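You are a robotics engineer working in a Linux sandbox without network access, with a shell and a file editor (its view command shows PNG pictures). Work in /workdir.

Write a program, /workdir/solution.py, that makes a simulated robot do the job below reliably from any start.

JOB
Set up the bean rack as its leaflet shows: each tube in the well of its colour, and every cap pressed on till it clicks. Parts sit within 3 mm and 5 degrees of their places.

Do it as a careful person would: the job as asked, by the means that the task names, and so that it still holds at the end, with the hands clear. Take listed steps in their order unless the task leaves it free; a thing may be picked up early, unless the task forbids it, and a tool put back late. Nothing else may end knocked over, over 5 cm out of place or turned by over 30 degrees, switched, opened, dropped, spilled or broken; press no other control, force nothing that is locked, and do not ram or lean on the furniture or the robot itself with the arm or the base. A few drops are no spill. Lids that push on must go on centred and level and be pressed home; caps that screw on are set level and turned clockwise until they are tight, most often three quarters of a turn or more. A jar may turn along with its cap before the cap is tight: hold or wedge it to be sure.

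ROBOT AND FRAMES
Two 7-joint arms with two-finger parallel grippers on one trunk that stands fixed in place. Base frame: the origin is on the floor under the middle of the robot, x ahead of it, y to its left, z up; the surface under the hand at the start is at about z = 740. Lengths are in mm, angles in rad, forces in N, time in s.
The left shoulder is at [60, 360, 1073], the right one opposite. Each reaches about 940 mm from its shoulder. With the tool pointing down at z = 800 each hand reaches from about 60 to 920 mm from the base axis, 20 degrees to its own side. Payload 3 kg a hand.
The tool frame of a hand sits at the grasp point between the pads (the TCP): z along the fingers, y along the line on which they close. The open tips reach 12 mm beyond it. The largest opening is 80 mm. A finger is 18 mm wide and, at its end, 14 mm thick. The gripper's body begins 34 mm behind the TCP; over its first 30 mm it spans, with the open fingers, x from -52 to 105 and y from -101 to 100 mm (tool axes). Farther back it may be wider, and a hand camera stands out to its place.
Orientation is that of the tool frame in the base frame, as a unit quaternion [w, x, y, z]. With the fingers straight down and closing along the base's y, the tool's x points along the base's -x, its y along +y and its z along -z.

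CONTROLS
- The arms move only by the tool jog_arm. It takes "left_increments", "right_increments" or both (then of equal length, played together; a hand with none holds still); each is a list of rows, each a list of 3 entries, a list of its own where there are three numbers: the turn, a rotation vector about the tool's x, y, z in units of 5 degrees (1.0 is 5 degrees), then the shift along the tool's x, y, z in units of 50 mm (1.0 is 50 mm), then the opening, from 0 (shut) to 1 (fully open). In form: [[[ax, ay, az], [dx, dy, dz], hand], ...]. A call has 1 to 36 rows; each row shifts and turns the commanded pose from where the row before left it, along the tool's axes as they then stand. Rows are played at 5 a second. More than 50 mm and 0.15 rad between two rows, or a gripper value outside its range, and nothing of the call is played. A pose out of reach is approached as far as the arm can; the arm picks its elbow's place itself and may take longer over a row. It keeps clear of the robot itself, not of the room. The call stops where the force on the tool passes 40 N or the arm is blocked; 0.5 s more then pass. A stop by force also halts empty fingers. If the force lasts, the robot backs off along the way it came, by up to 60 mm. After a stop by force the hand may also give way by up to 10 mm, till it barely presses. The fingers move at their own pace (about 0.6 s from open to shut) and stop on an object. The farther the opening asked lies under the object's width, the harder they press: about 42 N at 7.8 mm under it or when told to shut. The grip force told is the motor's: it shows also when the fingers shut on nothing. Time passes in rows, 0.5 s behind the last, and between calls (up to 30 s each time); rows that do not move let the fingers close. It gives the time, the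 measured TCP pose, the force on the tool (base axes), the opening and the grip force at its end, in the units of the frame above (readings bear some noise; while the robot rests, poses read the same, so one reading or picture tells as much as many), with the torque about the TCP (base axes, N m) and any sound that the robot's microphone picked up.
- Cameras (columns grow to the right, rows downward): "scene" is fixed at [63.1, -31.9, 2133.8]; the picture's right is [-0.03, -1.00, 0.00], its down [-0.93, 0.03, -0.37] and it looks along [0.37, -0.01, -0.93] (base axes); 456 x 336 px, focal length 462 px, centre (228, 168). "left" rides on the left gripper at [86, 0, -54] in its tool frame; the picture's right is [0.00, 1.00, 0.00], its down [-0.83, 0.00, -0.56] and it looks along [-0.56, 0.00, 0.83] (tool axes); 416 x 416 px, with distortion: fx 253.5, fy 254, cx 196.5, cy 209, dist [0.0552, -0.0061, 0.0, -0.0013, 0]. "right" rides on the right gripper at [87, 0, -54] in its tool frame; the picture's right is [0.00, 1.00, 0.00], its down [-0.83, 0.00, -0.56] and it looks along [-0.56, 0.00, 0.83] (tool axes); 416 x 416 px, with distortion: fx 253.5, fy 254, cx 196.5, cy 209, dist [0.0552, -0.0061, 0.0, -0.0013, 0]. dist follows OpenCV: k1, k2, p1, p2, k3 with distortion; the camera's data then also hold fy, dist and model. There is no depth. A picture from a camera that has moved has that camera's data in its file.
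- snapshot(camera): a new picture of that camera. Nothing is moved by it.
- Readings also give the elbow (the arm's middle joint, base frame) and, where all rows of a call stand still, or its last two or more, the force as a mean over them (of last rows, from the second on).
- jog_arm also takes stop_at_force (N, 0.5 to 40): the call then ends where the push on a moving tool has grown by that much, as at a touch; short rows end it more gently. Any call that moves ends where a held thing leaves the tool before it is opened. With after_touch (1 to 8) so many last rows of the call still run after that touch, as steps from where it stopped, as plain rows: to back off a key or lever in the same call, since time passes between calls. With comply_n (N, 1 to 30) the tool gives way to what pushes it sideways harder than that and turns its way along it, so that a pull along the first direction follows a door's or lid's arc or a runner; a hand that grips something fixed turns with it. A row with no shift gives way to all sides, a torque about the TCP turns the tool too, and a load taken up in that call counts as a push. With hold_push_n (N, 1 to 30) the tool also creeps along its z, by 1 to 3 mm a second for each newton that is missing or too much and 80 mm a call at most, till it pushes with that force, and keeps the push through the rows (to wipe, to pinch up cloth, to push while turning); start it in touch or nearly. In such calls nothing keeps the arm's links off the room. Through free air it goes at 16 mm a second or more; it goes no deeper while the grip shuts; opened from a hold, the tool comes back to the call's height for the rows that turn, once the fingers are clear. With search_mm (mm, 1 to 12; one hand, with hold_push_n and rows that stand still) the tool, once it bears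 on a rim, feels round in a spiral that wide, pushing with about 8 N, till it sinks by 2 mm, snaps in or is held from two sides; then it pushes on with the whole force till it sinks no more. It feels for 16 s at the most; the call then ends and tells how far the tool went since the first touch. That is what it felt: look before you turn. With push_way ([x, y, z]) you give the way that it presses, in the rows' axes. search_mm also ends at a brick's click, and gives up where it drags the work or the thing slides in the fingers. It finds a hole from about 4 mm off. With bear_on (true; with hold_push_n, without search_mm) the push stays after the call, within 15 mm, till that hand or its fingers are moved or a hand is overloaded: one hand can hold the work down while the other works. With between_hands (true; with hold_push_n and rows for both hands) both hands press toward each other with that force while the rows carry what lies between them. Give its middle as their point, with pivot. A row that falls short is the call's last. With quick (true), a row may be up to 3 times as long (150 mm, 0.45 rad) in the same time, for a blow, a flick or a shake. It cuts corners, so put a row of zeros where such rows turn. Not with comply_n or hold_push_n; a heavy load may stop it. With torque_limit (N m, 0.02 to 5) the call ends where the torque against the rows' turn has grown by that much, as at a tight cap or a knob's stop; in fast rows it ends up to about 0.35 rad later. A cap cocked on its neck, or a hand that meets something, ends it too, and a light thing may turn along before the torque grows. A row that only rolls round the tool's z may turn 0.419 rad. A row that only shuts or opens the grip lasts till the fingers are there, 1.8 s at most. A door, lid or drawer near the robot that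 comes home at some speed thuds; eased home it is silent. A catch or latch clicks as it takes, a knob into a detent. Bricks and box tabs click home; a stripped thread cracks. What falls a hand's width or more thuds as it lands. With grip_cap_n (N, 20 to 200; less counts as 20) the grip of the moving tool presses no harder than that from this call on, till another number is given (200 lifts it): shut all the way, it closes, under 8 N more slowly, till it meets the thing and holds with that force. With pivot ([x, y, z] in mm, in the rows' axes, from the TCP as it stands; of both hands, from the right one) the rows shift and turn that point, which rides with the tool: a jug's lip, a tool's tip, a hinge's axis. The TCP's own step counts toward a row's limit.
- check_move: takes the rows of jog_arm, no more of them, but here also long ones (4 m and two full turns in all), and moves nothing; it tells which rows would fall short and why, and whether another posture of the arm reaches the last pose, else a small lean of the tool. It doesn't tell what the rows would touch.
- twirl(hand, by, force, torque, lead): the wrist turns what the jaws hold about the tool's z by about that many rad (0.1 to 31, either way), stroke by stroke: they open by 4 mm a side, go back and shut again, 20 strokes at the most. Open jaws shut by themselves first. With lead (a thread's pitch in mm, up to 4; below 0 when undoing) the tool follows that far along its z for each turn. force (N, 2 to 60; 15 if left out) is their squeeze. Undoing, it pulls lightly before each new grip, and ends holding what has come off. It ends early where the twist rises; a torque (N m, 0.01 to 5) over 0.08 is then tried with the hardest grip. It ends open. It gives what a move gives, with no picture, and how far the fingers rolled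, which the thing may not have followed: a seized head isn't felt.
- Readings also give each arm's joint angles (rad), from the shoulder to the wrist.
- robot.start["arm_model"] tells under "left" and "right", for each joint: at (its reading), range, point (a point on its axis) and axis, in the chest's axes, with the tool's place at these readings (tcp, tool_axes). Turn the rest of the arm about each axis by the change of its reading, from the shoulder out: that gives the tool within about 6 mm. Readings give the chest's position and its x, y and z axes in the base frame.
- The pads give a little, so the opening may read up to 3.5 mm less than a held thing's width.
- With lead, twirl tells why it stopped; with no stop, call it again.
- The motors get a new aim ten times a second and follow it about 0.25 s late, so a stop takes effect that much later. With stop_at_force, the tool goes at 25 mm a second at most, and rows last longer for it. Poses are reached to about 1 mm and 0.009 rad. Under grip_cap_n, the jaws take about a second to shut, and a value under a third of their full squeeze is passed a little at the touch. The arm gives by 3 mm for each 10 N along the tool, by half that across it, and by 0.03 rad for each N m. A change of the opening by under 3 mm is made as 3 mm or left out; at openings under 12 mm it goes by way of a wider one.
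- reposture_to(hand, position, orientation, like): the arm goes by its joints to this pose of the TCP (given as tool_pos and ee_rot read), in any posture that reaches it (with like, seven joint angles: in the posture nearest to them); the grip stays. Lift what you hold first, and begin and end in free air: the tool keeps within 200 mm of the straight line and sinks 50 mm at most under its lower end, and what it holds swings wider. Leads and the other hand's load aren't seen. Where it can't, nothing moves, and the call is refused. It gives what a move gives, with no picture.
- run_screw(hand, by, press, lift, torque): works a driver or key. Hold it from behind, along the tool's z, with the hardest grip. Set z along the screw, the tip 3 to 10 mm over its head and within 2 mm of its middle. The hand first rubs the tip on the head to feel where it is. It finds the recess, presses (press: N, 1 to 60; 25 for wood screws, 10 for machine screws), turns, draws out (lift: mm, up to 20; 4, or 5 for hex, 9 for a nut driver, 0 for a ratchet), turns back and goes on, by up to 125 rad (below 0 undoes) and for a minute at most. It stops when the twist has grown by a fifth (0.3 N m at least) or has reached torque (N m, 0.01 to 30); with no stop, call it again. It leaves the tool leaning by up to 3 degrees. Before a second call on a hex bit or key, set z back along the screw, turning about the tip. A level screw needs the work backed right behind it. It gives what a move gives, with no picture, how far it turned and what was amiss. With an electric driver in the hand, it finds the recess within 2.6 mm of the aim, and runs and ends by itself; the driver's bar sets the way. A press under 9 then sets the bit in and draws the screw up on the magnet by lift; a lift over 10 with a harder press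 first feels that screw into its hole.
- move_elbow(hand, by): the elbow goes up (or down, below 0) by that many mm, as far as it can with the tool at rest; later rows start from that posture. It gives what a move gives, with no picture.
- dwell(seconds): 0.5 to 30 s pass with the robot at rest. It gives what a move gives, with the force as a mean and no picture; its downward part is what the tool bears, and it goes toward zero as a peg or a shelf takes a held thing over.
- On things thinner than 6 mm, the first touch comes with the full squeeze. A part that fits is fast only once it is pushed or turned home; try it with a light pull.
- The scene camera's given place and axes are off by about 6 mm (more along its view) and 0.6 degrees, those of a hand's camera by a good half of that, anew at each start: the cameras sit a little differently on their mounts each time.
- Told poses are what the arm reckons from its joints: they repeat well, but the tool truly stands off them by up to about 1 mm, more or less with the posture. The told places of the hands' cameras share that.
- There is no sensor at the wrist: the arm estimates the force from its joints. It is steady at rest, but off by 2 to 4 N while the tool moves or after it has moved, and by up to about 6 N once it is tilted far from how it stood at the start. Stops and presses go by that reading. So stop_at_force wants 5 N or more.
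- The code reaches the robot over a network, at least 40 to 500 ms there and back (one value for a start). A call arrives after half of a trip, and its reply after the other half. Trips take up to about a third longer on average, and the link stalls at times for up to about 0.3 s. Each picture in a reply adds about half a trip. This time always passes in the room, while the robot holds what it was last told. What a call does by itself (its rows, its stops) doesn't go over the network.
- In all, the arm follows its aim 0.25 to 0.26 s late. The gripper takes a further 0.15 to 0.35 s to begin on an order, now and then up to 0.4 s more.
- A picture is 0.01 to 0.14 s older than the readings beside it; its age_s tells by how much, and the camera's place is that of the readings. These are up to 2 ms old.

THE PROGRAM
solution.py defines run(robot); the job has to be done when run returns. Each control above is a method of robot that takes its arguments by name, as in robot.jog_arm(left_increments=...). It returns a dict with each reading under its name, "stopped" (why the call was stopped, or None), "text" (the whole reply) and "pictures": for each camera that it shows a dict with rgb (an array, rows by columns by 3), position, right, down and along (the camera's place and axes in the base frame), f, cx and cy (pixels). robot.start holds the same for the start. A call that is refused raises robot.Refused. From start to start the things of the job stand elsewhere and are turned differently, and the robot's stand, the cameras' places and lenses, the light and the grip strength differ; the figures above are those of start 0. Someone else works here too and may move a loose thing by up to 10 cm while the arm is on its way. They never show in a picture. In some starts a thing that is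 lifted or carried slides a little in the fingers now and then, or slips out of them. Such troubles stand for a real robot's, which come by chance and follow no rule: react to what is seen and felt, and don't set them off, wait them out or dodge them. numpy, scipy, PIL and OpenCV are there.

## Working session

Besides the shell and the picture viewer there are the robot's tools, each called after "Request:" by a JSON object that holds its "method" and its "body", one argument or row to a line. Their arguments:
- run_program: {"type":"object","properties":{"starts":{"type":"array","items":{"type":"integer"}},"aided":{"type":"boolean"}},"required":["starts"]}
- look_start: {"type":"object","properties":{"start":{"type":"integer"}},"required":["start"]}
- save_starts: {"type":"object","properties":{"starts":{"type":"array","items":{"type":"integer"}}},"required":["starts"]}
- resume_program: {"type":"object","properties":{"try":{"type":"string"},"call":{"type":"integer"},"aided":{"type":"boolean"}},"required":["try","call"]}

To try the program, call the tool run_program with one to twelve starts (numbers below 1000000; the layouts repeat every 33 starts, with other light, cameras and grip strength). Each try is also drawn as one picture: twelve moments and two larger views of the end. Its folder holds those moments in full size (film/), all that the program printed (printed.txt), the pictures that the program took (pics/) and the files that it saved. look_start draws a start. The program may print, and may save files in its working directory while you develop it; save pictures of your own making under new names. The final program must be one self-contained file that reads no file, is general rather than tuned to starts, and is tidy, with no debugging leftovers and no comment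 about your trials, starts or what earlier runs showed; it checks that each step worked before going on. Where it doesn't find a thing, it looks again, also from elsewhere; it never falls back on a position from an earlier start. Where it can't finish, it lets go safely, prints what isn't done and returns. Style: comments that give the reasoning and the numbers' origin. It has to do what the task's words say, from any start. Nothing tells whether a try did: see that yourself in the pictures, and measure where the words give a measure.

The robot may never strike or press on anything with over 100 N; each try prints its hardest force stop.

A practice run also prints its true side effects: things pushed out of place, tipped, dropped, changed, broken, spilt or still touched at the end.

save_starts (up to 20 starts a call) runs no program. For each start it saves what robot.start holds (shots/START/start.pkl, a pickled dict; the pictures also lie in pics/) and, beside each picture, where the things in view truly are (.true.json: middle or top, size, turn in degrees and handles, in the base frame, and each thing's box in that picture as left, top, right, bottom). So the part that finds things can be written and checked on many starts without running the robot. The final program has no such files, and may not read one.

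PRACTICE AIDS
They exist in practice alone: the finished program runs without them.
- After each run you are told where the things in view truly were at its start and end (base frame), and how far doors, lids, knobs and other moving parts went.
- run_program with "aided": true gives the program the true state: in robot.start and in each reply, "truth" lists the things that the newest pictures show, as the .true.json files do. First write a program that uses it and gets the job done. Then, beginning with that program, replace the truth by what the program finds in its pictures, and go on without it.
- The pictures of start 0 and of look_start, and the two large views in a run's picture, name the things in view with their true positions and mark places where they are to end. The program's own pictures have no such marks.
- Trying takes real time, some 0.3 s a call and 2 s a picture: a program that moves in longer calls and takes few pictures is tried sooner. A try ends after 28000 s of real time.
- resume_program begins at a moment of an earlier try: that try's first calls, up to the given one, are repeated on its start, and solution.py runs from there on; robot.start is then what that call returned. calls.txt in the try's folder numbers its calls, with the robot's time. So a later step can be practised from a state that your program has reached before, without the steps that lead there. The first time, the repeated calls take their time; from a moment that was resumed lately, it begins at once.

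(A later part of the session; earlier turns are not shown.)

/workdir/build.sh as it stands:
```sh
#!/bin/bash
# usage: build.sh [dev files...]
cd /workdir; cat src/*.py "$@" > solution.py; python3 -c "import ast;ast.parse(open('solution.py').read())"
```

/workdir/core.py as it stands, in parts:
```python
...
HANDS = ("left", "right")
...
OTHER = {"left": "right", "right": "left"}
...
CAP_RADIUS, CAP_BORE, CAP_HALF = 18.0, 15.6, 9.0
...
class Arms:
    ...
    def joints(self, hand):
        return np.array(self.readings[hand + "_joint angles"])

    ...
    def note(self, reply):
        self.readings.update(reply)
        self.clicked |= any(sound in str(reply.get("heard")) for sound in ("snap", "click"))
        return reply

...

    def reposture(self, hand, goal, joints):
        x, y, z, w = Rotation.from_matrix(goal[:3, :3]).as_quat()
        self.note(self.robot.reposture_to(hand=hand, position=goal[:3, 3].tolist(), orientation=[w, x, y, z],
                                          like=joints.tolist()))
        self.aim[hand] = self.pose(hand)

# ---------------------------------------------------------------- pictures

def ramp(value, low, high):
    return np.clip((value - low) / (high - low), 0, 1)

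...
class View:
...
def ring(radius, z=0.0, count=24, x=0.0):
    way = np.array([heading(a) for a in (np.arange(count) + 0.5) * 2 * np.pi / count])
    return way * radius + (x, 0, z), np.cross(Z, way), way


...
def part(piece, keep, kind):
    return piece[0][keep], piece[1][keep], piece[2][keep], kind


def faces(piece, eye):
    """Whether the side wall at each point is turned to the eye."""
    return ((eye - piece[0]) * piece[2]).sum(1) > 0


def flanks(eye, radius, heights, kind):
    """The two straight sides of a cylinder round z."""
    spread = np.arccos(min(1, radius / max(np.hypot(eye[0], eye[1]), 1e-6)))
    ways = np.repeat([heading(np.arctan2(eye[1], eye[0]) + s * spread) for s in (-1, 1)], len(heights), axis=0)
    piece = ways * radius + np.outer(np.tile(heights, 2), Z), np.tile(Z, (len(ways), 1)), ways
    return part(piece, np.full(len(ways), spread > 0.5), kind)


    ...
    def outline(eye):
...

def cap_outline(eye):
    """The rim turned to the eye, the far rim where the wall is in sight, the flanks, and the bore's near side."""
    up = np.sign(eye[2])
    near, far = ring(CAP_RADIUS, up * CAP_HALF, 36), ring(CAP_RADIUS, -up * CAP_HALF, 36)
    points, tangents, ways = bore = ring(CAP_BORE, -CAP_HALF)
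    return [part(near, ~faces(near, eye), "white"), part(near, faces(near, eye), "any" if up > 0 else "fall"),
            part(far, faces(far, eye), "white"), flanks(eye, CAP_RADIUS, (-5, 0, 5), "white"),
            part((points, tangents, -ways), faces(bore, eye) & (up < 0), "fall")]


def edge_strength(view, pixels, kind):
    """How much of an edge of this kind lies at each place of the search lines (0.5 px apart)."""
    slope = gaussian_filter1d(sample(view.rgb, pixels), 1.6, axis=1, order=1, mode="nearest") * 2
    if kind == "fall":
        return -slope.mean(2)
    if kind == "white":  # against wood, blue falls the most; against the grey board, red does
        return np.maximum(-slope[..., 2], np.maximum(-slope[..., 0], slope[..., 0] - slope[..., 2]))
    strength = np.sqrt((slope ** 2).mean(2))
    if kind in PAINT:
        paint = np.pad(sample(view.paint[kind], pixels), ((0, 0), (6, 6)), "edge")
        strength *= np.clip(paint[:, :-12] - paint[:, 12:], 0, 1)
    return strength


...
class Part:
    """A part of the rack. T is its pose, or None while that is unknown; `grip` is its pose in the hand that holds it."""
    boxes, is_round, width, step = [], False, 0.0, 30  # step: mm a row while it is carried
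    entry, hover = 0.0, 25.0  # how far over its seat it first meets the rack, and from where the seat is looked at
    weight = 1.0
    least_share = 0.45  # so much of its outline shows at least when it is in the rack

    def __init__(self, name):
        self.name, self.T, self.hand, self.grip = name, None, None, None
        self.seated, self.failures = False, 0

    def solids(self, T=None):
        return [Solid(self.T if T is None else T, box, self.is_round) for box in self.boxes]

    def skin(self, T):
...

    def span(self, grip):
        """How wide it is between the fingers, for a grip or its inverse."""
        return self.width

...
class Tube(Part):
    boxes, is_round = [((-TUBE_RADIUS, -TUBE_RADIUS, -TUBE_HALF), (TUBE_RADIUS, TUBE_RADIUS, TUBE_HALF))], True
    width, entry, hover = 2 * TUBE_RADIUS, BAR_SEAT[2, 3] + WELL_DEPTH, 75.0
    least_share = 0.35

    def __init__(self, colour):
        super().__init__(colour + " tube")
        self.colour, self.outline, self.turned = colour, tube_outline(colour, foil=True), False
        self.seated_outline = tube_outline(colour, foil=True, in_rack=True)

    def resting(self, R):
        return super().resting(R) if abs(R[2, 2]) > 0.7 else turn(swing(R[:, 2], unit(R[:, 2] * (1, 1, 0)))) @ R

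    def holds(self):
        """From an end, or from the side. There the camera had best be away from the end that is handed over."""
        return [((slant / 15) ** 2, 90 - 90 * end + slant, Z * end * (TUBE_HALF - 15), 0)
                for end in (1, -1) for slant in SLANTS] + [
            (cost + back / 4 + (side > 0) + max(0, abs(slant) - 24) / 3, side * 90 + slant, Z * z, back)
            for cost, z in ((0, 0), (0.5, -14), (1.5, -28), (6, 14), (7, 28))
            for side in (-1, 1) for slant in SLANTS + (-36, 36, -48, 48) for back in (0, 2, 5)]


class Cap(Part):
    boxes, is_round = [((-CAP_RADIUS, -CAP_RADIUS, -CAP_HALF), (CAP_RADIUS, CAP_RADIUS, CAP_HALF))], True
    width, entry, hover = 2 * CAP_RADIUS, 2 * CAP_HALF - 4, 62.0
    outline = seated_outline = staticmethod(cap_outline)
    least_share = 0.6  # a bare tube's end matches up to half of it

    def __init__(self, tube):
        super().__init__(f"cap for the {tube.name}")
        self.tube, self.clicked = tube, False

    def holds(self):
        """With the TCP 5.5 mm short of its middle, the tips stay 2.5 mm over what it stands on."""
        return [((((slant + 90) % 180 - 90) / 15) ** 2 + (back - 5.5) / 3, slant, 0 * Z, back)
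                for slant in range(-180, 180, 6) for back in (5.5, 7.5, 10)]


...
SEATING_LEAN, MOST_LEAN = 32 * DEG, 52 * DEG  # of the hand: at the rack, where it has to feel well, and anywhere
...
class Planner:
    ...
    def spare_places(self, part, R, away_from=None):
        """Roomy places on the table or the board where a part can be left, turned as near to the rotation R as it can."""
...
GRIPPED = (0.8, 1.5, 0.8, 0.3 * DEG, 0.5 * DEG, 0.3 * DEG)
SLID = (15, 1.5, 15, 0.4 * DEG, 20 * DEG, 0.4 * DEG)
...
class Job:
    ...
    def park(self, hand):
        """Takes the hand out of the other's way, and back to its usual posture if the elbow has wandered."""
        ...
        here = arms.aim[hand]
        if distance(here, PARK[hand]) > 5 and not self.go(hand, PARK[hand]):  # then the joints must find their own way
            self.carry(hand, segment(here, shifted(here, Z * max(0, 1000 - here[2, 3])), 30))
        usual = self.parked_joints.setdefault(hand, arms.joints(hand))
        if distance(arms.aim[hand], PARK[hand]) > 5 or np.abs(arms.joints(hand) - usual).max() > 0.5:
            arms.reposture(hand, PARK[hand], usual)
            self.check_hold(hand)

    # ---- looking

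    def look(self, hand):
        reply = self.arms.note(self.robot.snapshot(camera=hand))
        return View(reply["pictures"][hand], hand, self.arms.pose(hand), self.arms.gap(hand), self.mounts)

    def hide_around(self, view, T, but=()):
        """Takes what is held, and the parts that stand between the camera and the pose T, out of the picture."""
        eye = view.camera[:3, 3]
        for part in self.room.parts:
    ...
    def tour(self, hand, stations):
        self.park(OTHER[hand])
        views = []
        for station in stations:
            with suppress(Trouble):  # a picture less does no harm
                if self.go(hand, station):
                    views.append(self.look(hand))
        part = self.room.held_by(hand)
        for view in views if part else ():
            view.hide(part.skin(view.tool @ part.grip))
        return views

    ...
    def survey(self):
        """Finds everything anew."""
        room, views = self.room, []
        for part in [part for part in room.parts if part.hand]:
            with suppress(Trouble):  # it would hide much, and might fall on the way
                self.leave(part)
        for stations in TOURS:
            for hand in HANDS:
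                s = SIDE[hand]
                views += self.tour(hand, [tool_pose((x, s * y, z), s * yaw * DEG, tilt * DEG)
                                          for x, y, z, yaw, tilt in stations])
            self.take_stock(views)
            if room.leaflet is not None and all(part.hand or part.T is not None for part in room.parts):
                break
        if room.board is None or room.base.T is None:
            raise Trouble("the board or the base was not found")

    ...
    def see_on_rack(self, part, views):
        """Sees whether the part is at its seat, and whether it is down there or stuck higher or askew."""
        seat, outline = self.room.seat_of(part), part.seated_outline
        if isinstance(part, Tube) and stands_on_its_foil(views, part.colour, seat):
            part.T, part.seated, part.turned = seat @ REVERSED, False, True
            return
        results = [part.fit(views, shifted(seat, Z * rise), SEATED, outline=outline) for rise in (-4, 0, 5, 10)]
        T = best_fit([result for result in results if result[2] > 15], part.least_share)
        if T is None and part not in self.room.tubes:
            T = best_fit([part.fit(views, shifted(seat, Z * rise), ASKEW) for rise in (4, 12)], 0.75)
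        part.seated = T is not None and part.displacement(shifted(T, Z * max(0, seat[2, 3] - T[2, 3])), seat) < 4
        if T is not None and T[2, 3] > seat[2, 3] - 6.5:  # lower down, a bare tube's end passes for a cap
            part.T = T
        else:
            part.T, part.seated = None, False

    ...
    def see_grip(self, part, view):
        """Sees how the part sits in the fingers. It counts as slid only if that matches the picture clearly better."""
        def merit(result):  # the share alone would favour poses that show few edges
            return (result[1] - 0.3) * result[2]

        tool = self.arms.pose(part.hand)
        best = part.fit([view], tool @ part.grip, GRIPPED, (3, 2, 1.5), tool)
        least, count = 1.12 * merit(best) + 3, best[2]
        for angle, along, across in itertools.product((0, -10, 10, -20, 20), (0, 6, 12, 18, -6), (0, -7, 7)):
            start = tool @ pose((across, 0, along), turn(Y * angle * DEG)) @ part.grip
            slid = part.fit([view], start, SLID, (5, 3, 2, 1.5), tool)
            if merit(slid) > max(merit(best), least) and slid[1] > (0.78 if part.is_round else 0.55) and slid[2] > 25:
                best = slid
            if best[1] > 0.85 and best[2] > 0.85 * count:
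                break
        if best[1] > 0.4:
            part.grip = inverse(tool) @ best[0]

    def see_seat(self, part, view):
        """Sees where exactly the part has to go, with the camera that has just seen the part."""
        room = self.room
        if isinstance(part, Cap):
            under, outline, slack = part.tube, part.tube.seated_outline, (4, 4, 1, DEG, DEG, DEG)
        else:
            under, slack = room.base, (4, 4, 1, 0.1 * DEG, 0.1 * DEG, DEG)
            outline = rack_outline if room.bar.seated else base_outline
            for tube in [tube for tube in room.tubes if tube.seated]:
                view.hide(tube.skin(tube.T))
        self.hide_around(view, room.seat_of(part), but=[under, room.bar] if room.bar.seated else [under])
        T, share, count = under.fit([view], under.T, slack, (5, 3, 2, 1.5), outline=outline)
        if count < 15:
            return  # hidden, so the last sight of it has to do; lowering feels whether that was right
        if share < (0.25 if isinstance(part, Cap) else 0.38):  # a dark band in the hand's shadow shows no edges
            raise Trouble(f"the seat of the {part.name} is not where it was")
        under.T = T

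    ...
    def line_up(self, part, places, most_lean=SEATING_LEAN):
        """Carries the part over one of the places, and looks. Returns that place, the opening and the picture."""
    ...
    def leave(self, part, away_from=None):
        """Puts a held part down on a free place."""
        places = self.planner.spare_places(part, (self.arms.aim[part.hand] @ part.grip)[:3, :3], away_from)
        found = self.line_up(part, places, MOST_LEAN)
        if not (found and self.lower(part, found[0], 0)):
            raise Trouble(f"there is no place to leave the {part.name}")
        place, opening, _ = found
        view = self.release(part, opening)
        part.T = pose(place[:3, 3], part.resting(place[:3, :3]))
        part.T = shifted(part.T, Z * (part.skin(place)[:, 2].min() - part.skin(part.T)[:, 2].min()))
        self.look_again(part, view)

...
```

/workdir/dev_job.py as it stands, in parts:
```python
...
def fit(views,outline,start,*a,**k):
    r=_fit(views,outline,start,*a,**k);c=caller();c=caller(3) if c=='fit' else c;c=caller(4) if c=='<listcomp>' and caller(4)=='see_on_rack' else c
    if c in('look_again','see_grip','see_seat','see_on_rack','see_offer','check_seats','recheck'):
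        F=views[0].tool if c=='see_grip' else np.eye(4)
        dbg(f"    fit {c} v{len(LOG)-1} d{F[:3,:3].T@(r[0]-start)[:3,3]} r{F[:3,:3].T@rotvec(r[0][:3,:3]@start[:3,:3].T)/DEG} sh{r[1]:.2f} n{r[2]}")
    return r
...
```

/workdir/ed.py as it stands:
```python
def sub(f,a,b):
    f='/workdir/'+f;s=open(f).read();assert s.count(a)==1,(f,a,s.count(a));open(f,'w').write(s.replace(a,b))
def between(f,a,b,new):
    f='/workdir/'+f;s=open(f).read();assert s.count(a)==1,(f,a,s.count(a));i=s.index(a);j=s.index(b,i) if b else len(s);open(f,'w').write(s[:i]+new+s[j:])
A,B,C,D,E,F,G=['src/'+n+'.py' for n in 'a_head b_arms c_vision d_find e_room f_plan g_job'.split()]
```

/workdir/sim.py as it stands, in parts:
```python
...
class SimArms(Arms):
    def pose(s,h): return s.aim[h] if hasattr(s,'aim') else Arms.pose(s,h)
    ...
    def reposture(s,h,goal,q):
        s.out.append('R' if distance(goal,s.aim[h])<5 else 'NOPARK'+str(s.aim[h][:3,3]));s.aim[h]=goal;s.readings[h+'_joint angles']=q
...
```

```bash
cd /workdir && cp -r src bak/src_ctx7 && cat > /tmp/e.py <<'E'
import sys;sys.path.insert(0,'/workdir')
from ed import *
between(B,"    def reposture(self, hand, goal, joints):",None,'''    def reposture(self, hand, goal, joints):
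        """Goes there by the joints: into the posture nearest to these angles or, if there is no way, into any."""
        x, y, z, w = Rotation.from_matrix(goal[:3, :3]).as_quat()
        place = dict(hand=hand, position=goal[:3, 3].tolist(), orientation=[w, x, y, z])
        try:
            self.note(self.robot.reposture_to(**place, like=joints.tolist()))
        except self.robot.Refused:
            self.note(self.robot.reposture_to(**place))
        self.aim[hand] = self.pose(hand)
''')
between(C,"def cap_outline(eye):","def edge_strength",'''def cap_outline(eye, edge="white"):
    """The rim turned to the eye, the far rim where the wall is in sight, the flanks, and the bore's near side."""
    up = np.sign(eye[2])
    near, far = ring(CAP_RADIUS, up * CAP_HALF, 36), ring(CAP_RADIUS, -up * CAP_HALF, 36)
    points, tangents, ways = bore = ring(CAP_BORE, -CAP_HALF)
    return [part(near, ~faces(near, eye), edge), part(near, faces(near, eye), "any" if up > 0 else "fall"),
            part(far, faces(far, eye), edge), flanks(eye, CAP_RADIUS, (-5, 0, 5), edge),
            part((points, tangents, -ways), faces(bore, eye) & (up < 0), "fall")]


''')
sub(E,'''    least_share = 0.45  # so much of its outline shows at least when it is in the rack
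''','''    # How much of its outline has to lie on edges for it to count as seen: in the rack, in the fingers, slid in them.
    seated_share, held_share, slid_share = 0.45, 0.4, 0.55
''')
sub(E,'''    least_share = 0.35

''','''    seated_share, slid_share = 0.35, 0.78

''')
sub(E,'''    least_share = 0.6  # a bare tube's end matches up to half of it
''','''    # A bare tube's end matches up to half of its outline, and so do the fingers' edges.
    seated_share, held_share, slid_share = 0.6, 0.7, 0.85
''')
sub(E,'''        self.tube, self.clicked = tube, False

''','''        self.tube, self.clicked = tube, False

    def held_outline(self, eye):
        return cap_outline(eye, "any")  # in the hand's shadow it may be darker than what lies behind it

''')
sub(E,'''    def span(self, grip):
        """How wide it is between''','''    def held_outline(self, eye):
        return self.outline(eye)

    def span(self, grip):
        """How wide it is between''')
sub(G,"part.least_share","part.seated_share")
sub(G,"best = part.fit([view], tool @ part.grip, GRIPPED, (3, 2, 1.5), tool)","best = part.fit([view], tool @ part.grip, GRIPPED, (3, 2, 1.5), tool, outline=part.held_outline)")
sub(G,"slid = part.fit([view], start, SLID, (5, 3, 2, 1.5), tool)","slid = part.fit([view], start, SLID, (5, 3, 2, 1.5), tool, outline=part.held_outline)")
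sub(G,"slid[1] > (0.78 if part.is_round else 0.55) and","slid[1] > part.slid_share and")
sub(G,"        if best[1] > 0.4:\n","        if best[1] > part.held_share:\n")
sub(G,"(0.25 if isinstance(part, Cap) else 0.38)","(0.25 if isinstance(part, Cap) else 0.3)")
sub(G,'''    # ---- looking
''','''    def untwist(self):
        """An upper arm that has turned far, bit by bit or to offer a part, would go on to turn right over."""
        for hand in HANDS:
            if abs(self.arms.joints(hand)[2]) > 1:
                self.park(hand)

    # ---- looking
''')
sub(G,'''        for hand in HANDS:
            if abs(self.arms.joints(hand)[2]) > 1:  # the upper arm has twisted, bit by bit
                self.park(hand)
        for _ in range(5):''','''        self.untwist()
        for _ in range(5):''')
sub(G,'''        self.park(OTHER[hand])
        views = []
''','''        self.park(OTHER[hand])
        self.untwist()
        views = []
''')
sub(G,'''        places = self.planner.spare_places(part, (self.arms.aim[part.hand] @ part.grip)[:3, :3], away_from)
        found = self.line_up(part, places, MOST_LEAN)
        if not''','''        def over_a_place():
            now = self.arms.aim[part.hand] @ part.grip
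            return self.line_up(part, self.planner.spare_places(part, now[:3, :3], away_from), MOST_LEAN)

        found = over_a_place()
        if found is None:  # the wrist may be wound up
            self.park(part.hand)
            found = over_a_place()
        if not''')
E
python3 /tmp/e.py && ./build.sh dev_job.py && (OMP_NUM_THREADS=1 timeout 560 python3 sim.py all 2>&1 | tail -40 | cut -c1-170)
```

```text
3! 16s e279 ROOM(bas) yel:Ly-75l0 LEAVE >y-75l0 @390,300 bas:Ly-81l0 >y-90l0 gui:Ly-90l0 >y-90l0 red:Ly-45l0 >y-90l0 yel:Ly-60l0 >y-90l0 gre:Ly-60l0 >y-90l0 blu:Ly-45l0 >
5! 16s e419 bas:Ly-0l1 >y-88l6 gui:Ry92l0 >y92l0 red:Ly4l0 [y-100l15]Ry87l77 NOPARK[ 482.    21.9 1000. ] >y92l0 R yel:Ly-60l0 >y-103l0 gre:Ly-60l0 >y-103l0 blu:Ly-60l0 >
8! 15s e420 ROOM(bas) blu:Ly-75l0 LEAVE >y-75l0 @425,233 bas:Ry9l1 >y91l6 gui:Ry91l0 >y91l0 red:Ly-60l0 >y-104l0 yel:Ly-60l0 >y-104l0 gre:Ly-60l0 >y-104l0 blu:Ly-60l0 >y-
10! 14s e258 ROOM(bas) pur:Ly-75l0 LEAVE >y-75l0 @485,300 bas:Ly-80l6 >y-90l6 gui:Ly-90l0 >y-90l0 red:Ly-45l0 >y-90l0 yel:Ly-45l0 >y-90l0 gre:Ly-45l0 >y-90l0 blu:Ly87l0 [
12! 20s e428 bas:Ly-90l6 >y-90l6 gui:Ly-90l0 >y-90l0 red:Ly-60l0 >y-75l0 ROOM(yel) gre:Ly-45l0 LEAVE >y-45l0 @680,200 yel:Ly87l0 [y-100l45]Ry97l52 >y90l0 R gre:Ly-60l0 >y
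14! 19s e448 bas:Ly-89l0 >y-89l0 gui:Ly-89l0 >y-89l0 red:Ly-60l0 >y-89l0 ROOM(yel) pur:Ly-60l0 LEAVE >y-60l0 @687,151 yel:Ly178l24 LEAVE >y-92l24 @690,1 yel:Ly-92l0 [y-90
16! 16s e406 bas:Ly-87l0 >y-90l0 gui:Ry90l0 >y90l0 red:Ly-60l0 >y-105l0 yel:Ry178l24 LEAVE >y88l24 @640,-100 yel:Ry88l0 [y90l45]Ly-90l45 R >y-90l0 gre:Ly-75l0 >y-105l0 bl
25! 21s e452 ROOM(bas) blu:Ly-30l24 LEAVE >y-120l24 @383,278 R bas:Ry91l0 >y91l0 gui:Ry91l0 >y91l0 red:Ly-60l0 >y-89l0 yel:Ly-180l24 LEAVE >y-90l24 @687,33 yel:Ly-90l0 [y
27! 30s e453 ROOM(bas) SHOVEly-178l35[841.5   3.4 781.5] bas:Ly-88l6 >y-88l6 gui:Ly-88l0 >y-88l0 red:Ly1l0 [y-90l45]Ry90l45 >y92l0 R yel:Ly-30l0 >y-88l0 gre:Ly-60l0 >y-88
29! 16s e387 ROOM(bas) blu:Ly-75l0 LEAVE >y-75l0 @580,300 bas:Ly-90l0 >y-90l0 gui:Ly-90l0 >y-90l0 red:Ly-75l0 >y-90l0 yel:Ly-60l0 >y-90l0 gre:Ly-60l0 >y-105l0 blu:Ly-45l0
30! 13s e444 ROOM(bas) blu:Ly-60l0 LEAVE >y-60l0 @493,276 bas:Ly2l5 >y-90l6 gui:Ly-90l0 >y-90l0 red:Ly-180l0 [y-100l30]Ry92l64 R >y90l0 R yel:Ly-60l0 >y-90l0 gre:Ly-60l0 
31! 16s e457 bas:Ry91l0 >y91l0 gui:Ry91l0 >y91l0 red:Ly-178l0 [y-90l45]Ry90l45 R >y91l0 R yel:Ly-60l0 >y-89l0 gre:Ly3l0 [y-100l45]Ry97l52 R >y91l0 blu:Ly4l12 [y-90l30]Ry6
```

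```bash
cd /workdir && cat sim.py | head -90; OMP_NUM_THREADS=1 timeout 560 python3 sim.py 5 v 2>&1 | tail -5 | cut -c1-900
```

```text
# offline: run the job's logic on true layouts, with kinematics only
from devlib import *
from multiprocessing import Pool
import traceback,io,contextlib
def true_room(room,s):
    T=truth(s);tt=get(T,'rack parts')[0]
    room.board=pose((*tt['centre'][:2],BOARD),turn(Z*tt['yaw']*DEG))
    tl=get(T,'bean rack leaf')
    room.leaflet=pose((*tl[0]['centre'][:2],TABLE),turn(Z*tl[0]['yaw']*DEG))@pose((0,-96,0)) if tl else room.board@pose((280,160,-16))
    room.wood=np.ones(GRID.shape[:2],np.float32)
    t=get(T,'bean rack base')[0];R=turn(Z*t['yaw']*DEG)
    if t['tilt']: R=turn(Y*t['tilt']*DEG)@R
    room.base.T=pose(t['centre'],R)@pose((0,6,-13.5))
    t=get(T,'oak')[0];room.bar.T=pose(t['centre'],turn(Z*t['yaw']*DEG))@pose(Z*5)
    for u in room.tubes:
        t=get(T,u.colour+' bean')[0];u.T=pose(t['centre'],axes(heading((t['yaw']-90+180*(s>=33))*DEG),Z) if t['tilt']>45 else np.eye(3))
    for u,t in zip(room.caps,get(T,'tube cap')):
        R=np.eye(3)
        if t['tilt']>150: R=turn(np.pi*X)
        elif t['tilt']>10:
            l=apply(inverse(room.board),t['centre']);k=(np.abs(l[:2])-BOARD_HALF).argmax();o=room.board[:3,k]*np.sign(l[k])
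            R=axes(Z+np.tan(t['tilt']*DEG)*o,o)
        u.T=pose(t['centre'],R)
class Fake:
    class Refused(Exception): pass
    def __init__(s,start): s.start=start
def desc(tool):
    l,y=lean_and_yaw(tool);return f"y{y/DEG:.0f}l{lean_of(tool)/DEG:.0f}"
class SimArms(Arms):
    def pose(s,h): return s.aim[h] if hasattr(s,'aim') else Arms.pose(s,h)
    def play(s,h,path,**o):
        C=s.chain[h];q=s.joints(h);tr=C.follow(q,path)
        if tr is None:
            s.out.append('<short>');C2=Chain.__new__(Chain);C2.__dict__=dict(C.__dict__);C2.range=C.range+[-.09,.09];tr=C2.follow(q,path)
            if tr is None: return 'fell short'
        s.readings[h+'_joint angles']=tr[-1];s.aim[h]=path[-1]
        if h=='left': s.ymax=max(s.ymax,max(C.forward(x)[1][3,1] for x in tr))
    def reposture(s,h,goal,q):
        s.out.append('R' if distance(goal,s.aim[h])<5 else 'NOPARK'+str(s.aim[h][:3,3]));s.aim[h]=goal;s.readings[h+'_joint angles']=q
class SimJob(Job):
    def __init__(s,n):
        Job.__init__(s,Fake(pickle.load(open(f'shots/{n%33}/start.pkl','rb'))));s.arms=SimArms(s.robot);s.planner.arms=s.arms;s.out=s.arms.out=[];s.arms.ymax=0;true_room(s.room,n)
        for h in HANDS: s.park(h)
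    def look(s,h): return None
    def check_hold(s,h): pass
    def survey(s):
        s.n=getattr(s,'n',0)+1
        if s.n>2: raise KeyboardInterrupt
    def check_seats(s): pass
    def look_again(s,p,v): pass
    def see_grip(s,p,v): pass
    def see_seat(s,p,v): pass
    def hide_around(s,v,*a,**k): pass
    def see_offer(s,p,t): p.T=s.arms.pose(p.hand)@p.grip
    def see_on_rack(s,p,v): p.T,p.seated=s.room.seat_of(p),True
    def press(s,h): s.arms.clicked=True
    def close_on(s,p,h,tool):
        if s.arms.line(h,tool,15): raise Trouble('short')
        s.out.append((f"[{desc(s.arms.aim[p.hand])}]" if p.hand else p.name[:3]+':')+h[0].upper()+desc(tool));return inverse(tool)@p.T
    def release(s,p,o):
        s.out.append('>'+desc(s.arms.aim[p.hand]));return Job.release(s,p,o)
    def leave(s,p,*a):
        s.out.append('LEAVE');Job.leave(s,p,*a);s.out.append(f"@{p.T[0,3]:.0f},{p.T[1,3]:.0f}")
    def move_in(s,h,tool): s.out.append('SHOVE'+h[0]+desc(tool)+str(tool[:3,3]));return not s.arms.line(h,tool,15)
    def step(s,p):
        try: Job.step(s,p)
        except Trouble: raise
        except Exception: s.out.append('EXC '+traceback.format_exc()[-500:]);raise KeyboardInterrupt
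    def make_room(s,p): s.out.append('ROOM('+p.name[:3]+')');Job.make_room(s,p)
def one(n,setup=None):
    t0=time.time();f=io.StringIO();J=SimJob(n)
    if setup: setup(J)
    def h(*a): J.out.append('TIMEOUT');raise KeyboardInterrupt
    import signal;signal.signal(signal.SIGALRM,h);signal.alarm(130)
    try:
        with contextlib.redirect_stdout(f): J.do();J.finish()
    except KeyboardInterrupt: f.write('ABORT')
    except Exception: J.out.append('EXC '+traceback.format_exc()[-500:])
    o=' '.join(J.out);txt=f.getvalue().replace('The rack is set up, and all five caps have clicked.\n','').replace('Looking again, as','')
    txt='|'.join(dict.fromkeys(txt.split('\n')))
    flag='!!' if txt or 'EXC' in o else '!' if any(k in o for k in('LEAVE','ROOM','NOPARK','short')) else ''
    return flag,f"{n}{flag} {time.time()-t0:.0f}s e{J.arms.ymax-J.room.board[1,3]:.0f} {o[:700]} {txt}"
if __name__=='__main__':
    cv2.setNumThreads(1);a=sys.argv[1]
    S=range(33) if a=='all' else [33+s for s in range(33) if any('bean tube' in t['name'] and t['tilt']>45 for t in truth(s))] if a=='rev' else [int(x) for x in a.split(',')]
    for f,r in Pool(2).imap_unordered(one,S,1):
        if f or len(sys.argv)>2: print(r,flush=True)
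5! 15s e419 bas:Ly-0l1 >y-88l6 gui:Ry92l0 >y92l0 red:Ly4l0 [y-100l15]Ry87l77 NOPARK[ 482.    21.9 1000. ] >y92l0 R yel:Ly-60l0 >y-103l0 gre:Ly-60l0 >y-103l0 blu:Ly-60l0 >y-103l0 pur:Ry60l0 >y92l0 cap:Ry45l0 [y30l90]Ly-104l84 R >y-88l6 cap:Ry45l0 >y107l0 cap:Ry75l0 >y107l0 cap:Ry45l0 >y92l0 cap:Ry60l0 [y30l90]Ly-104l84 R >y-103l6 
```

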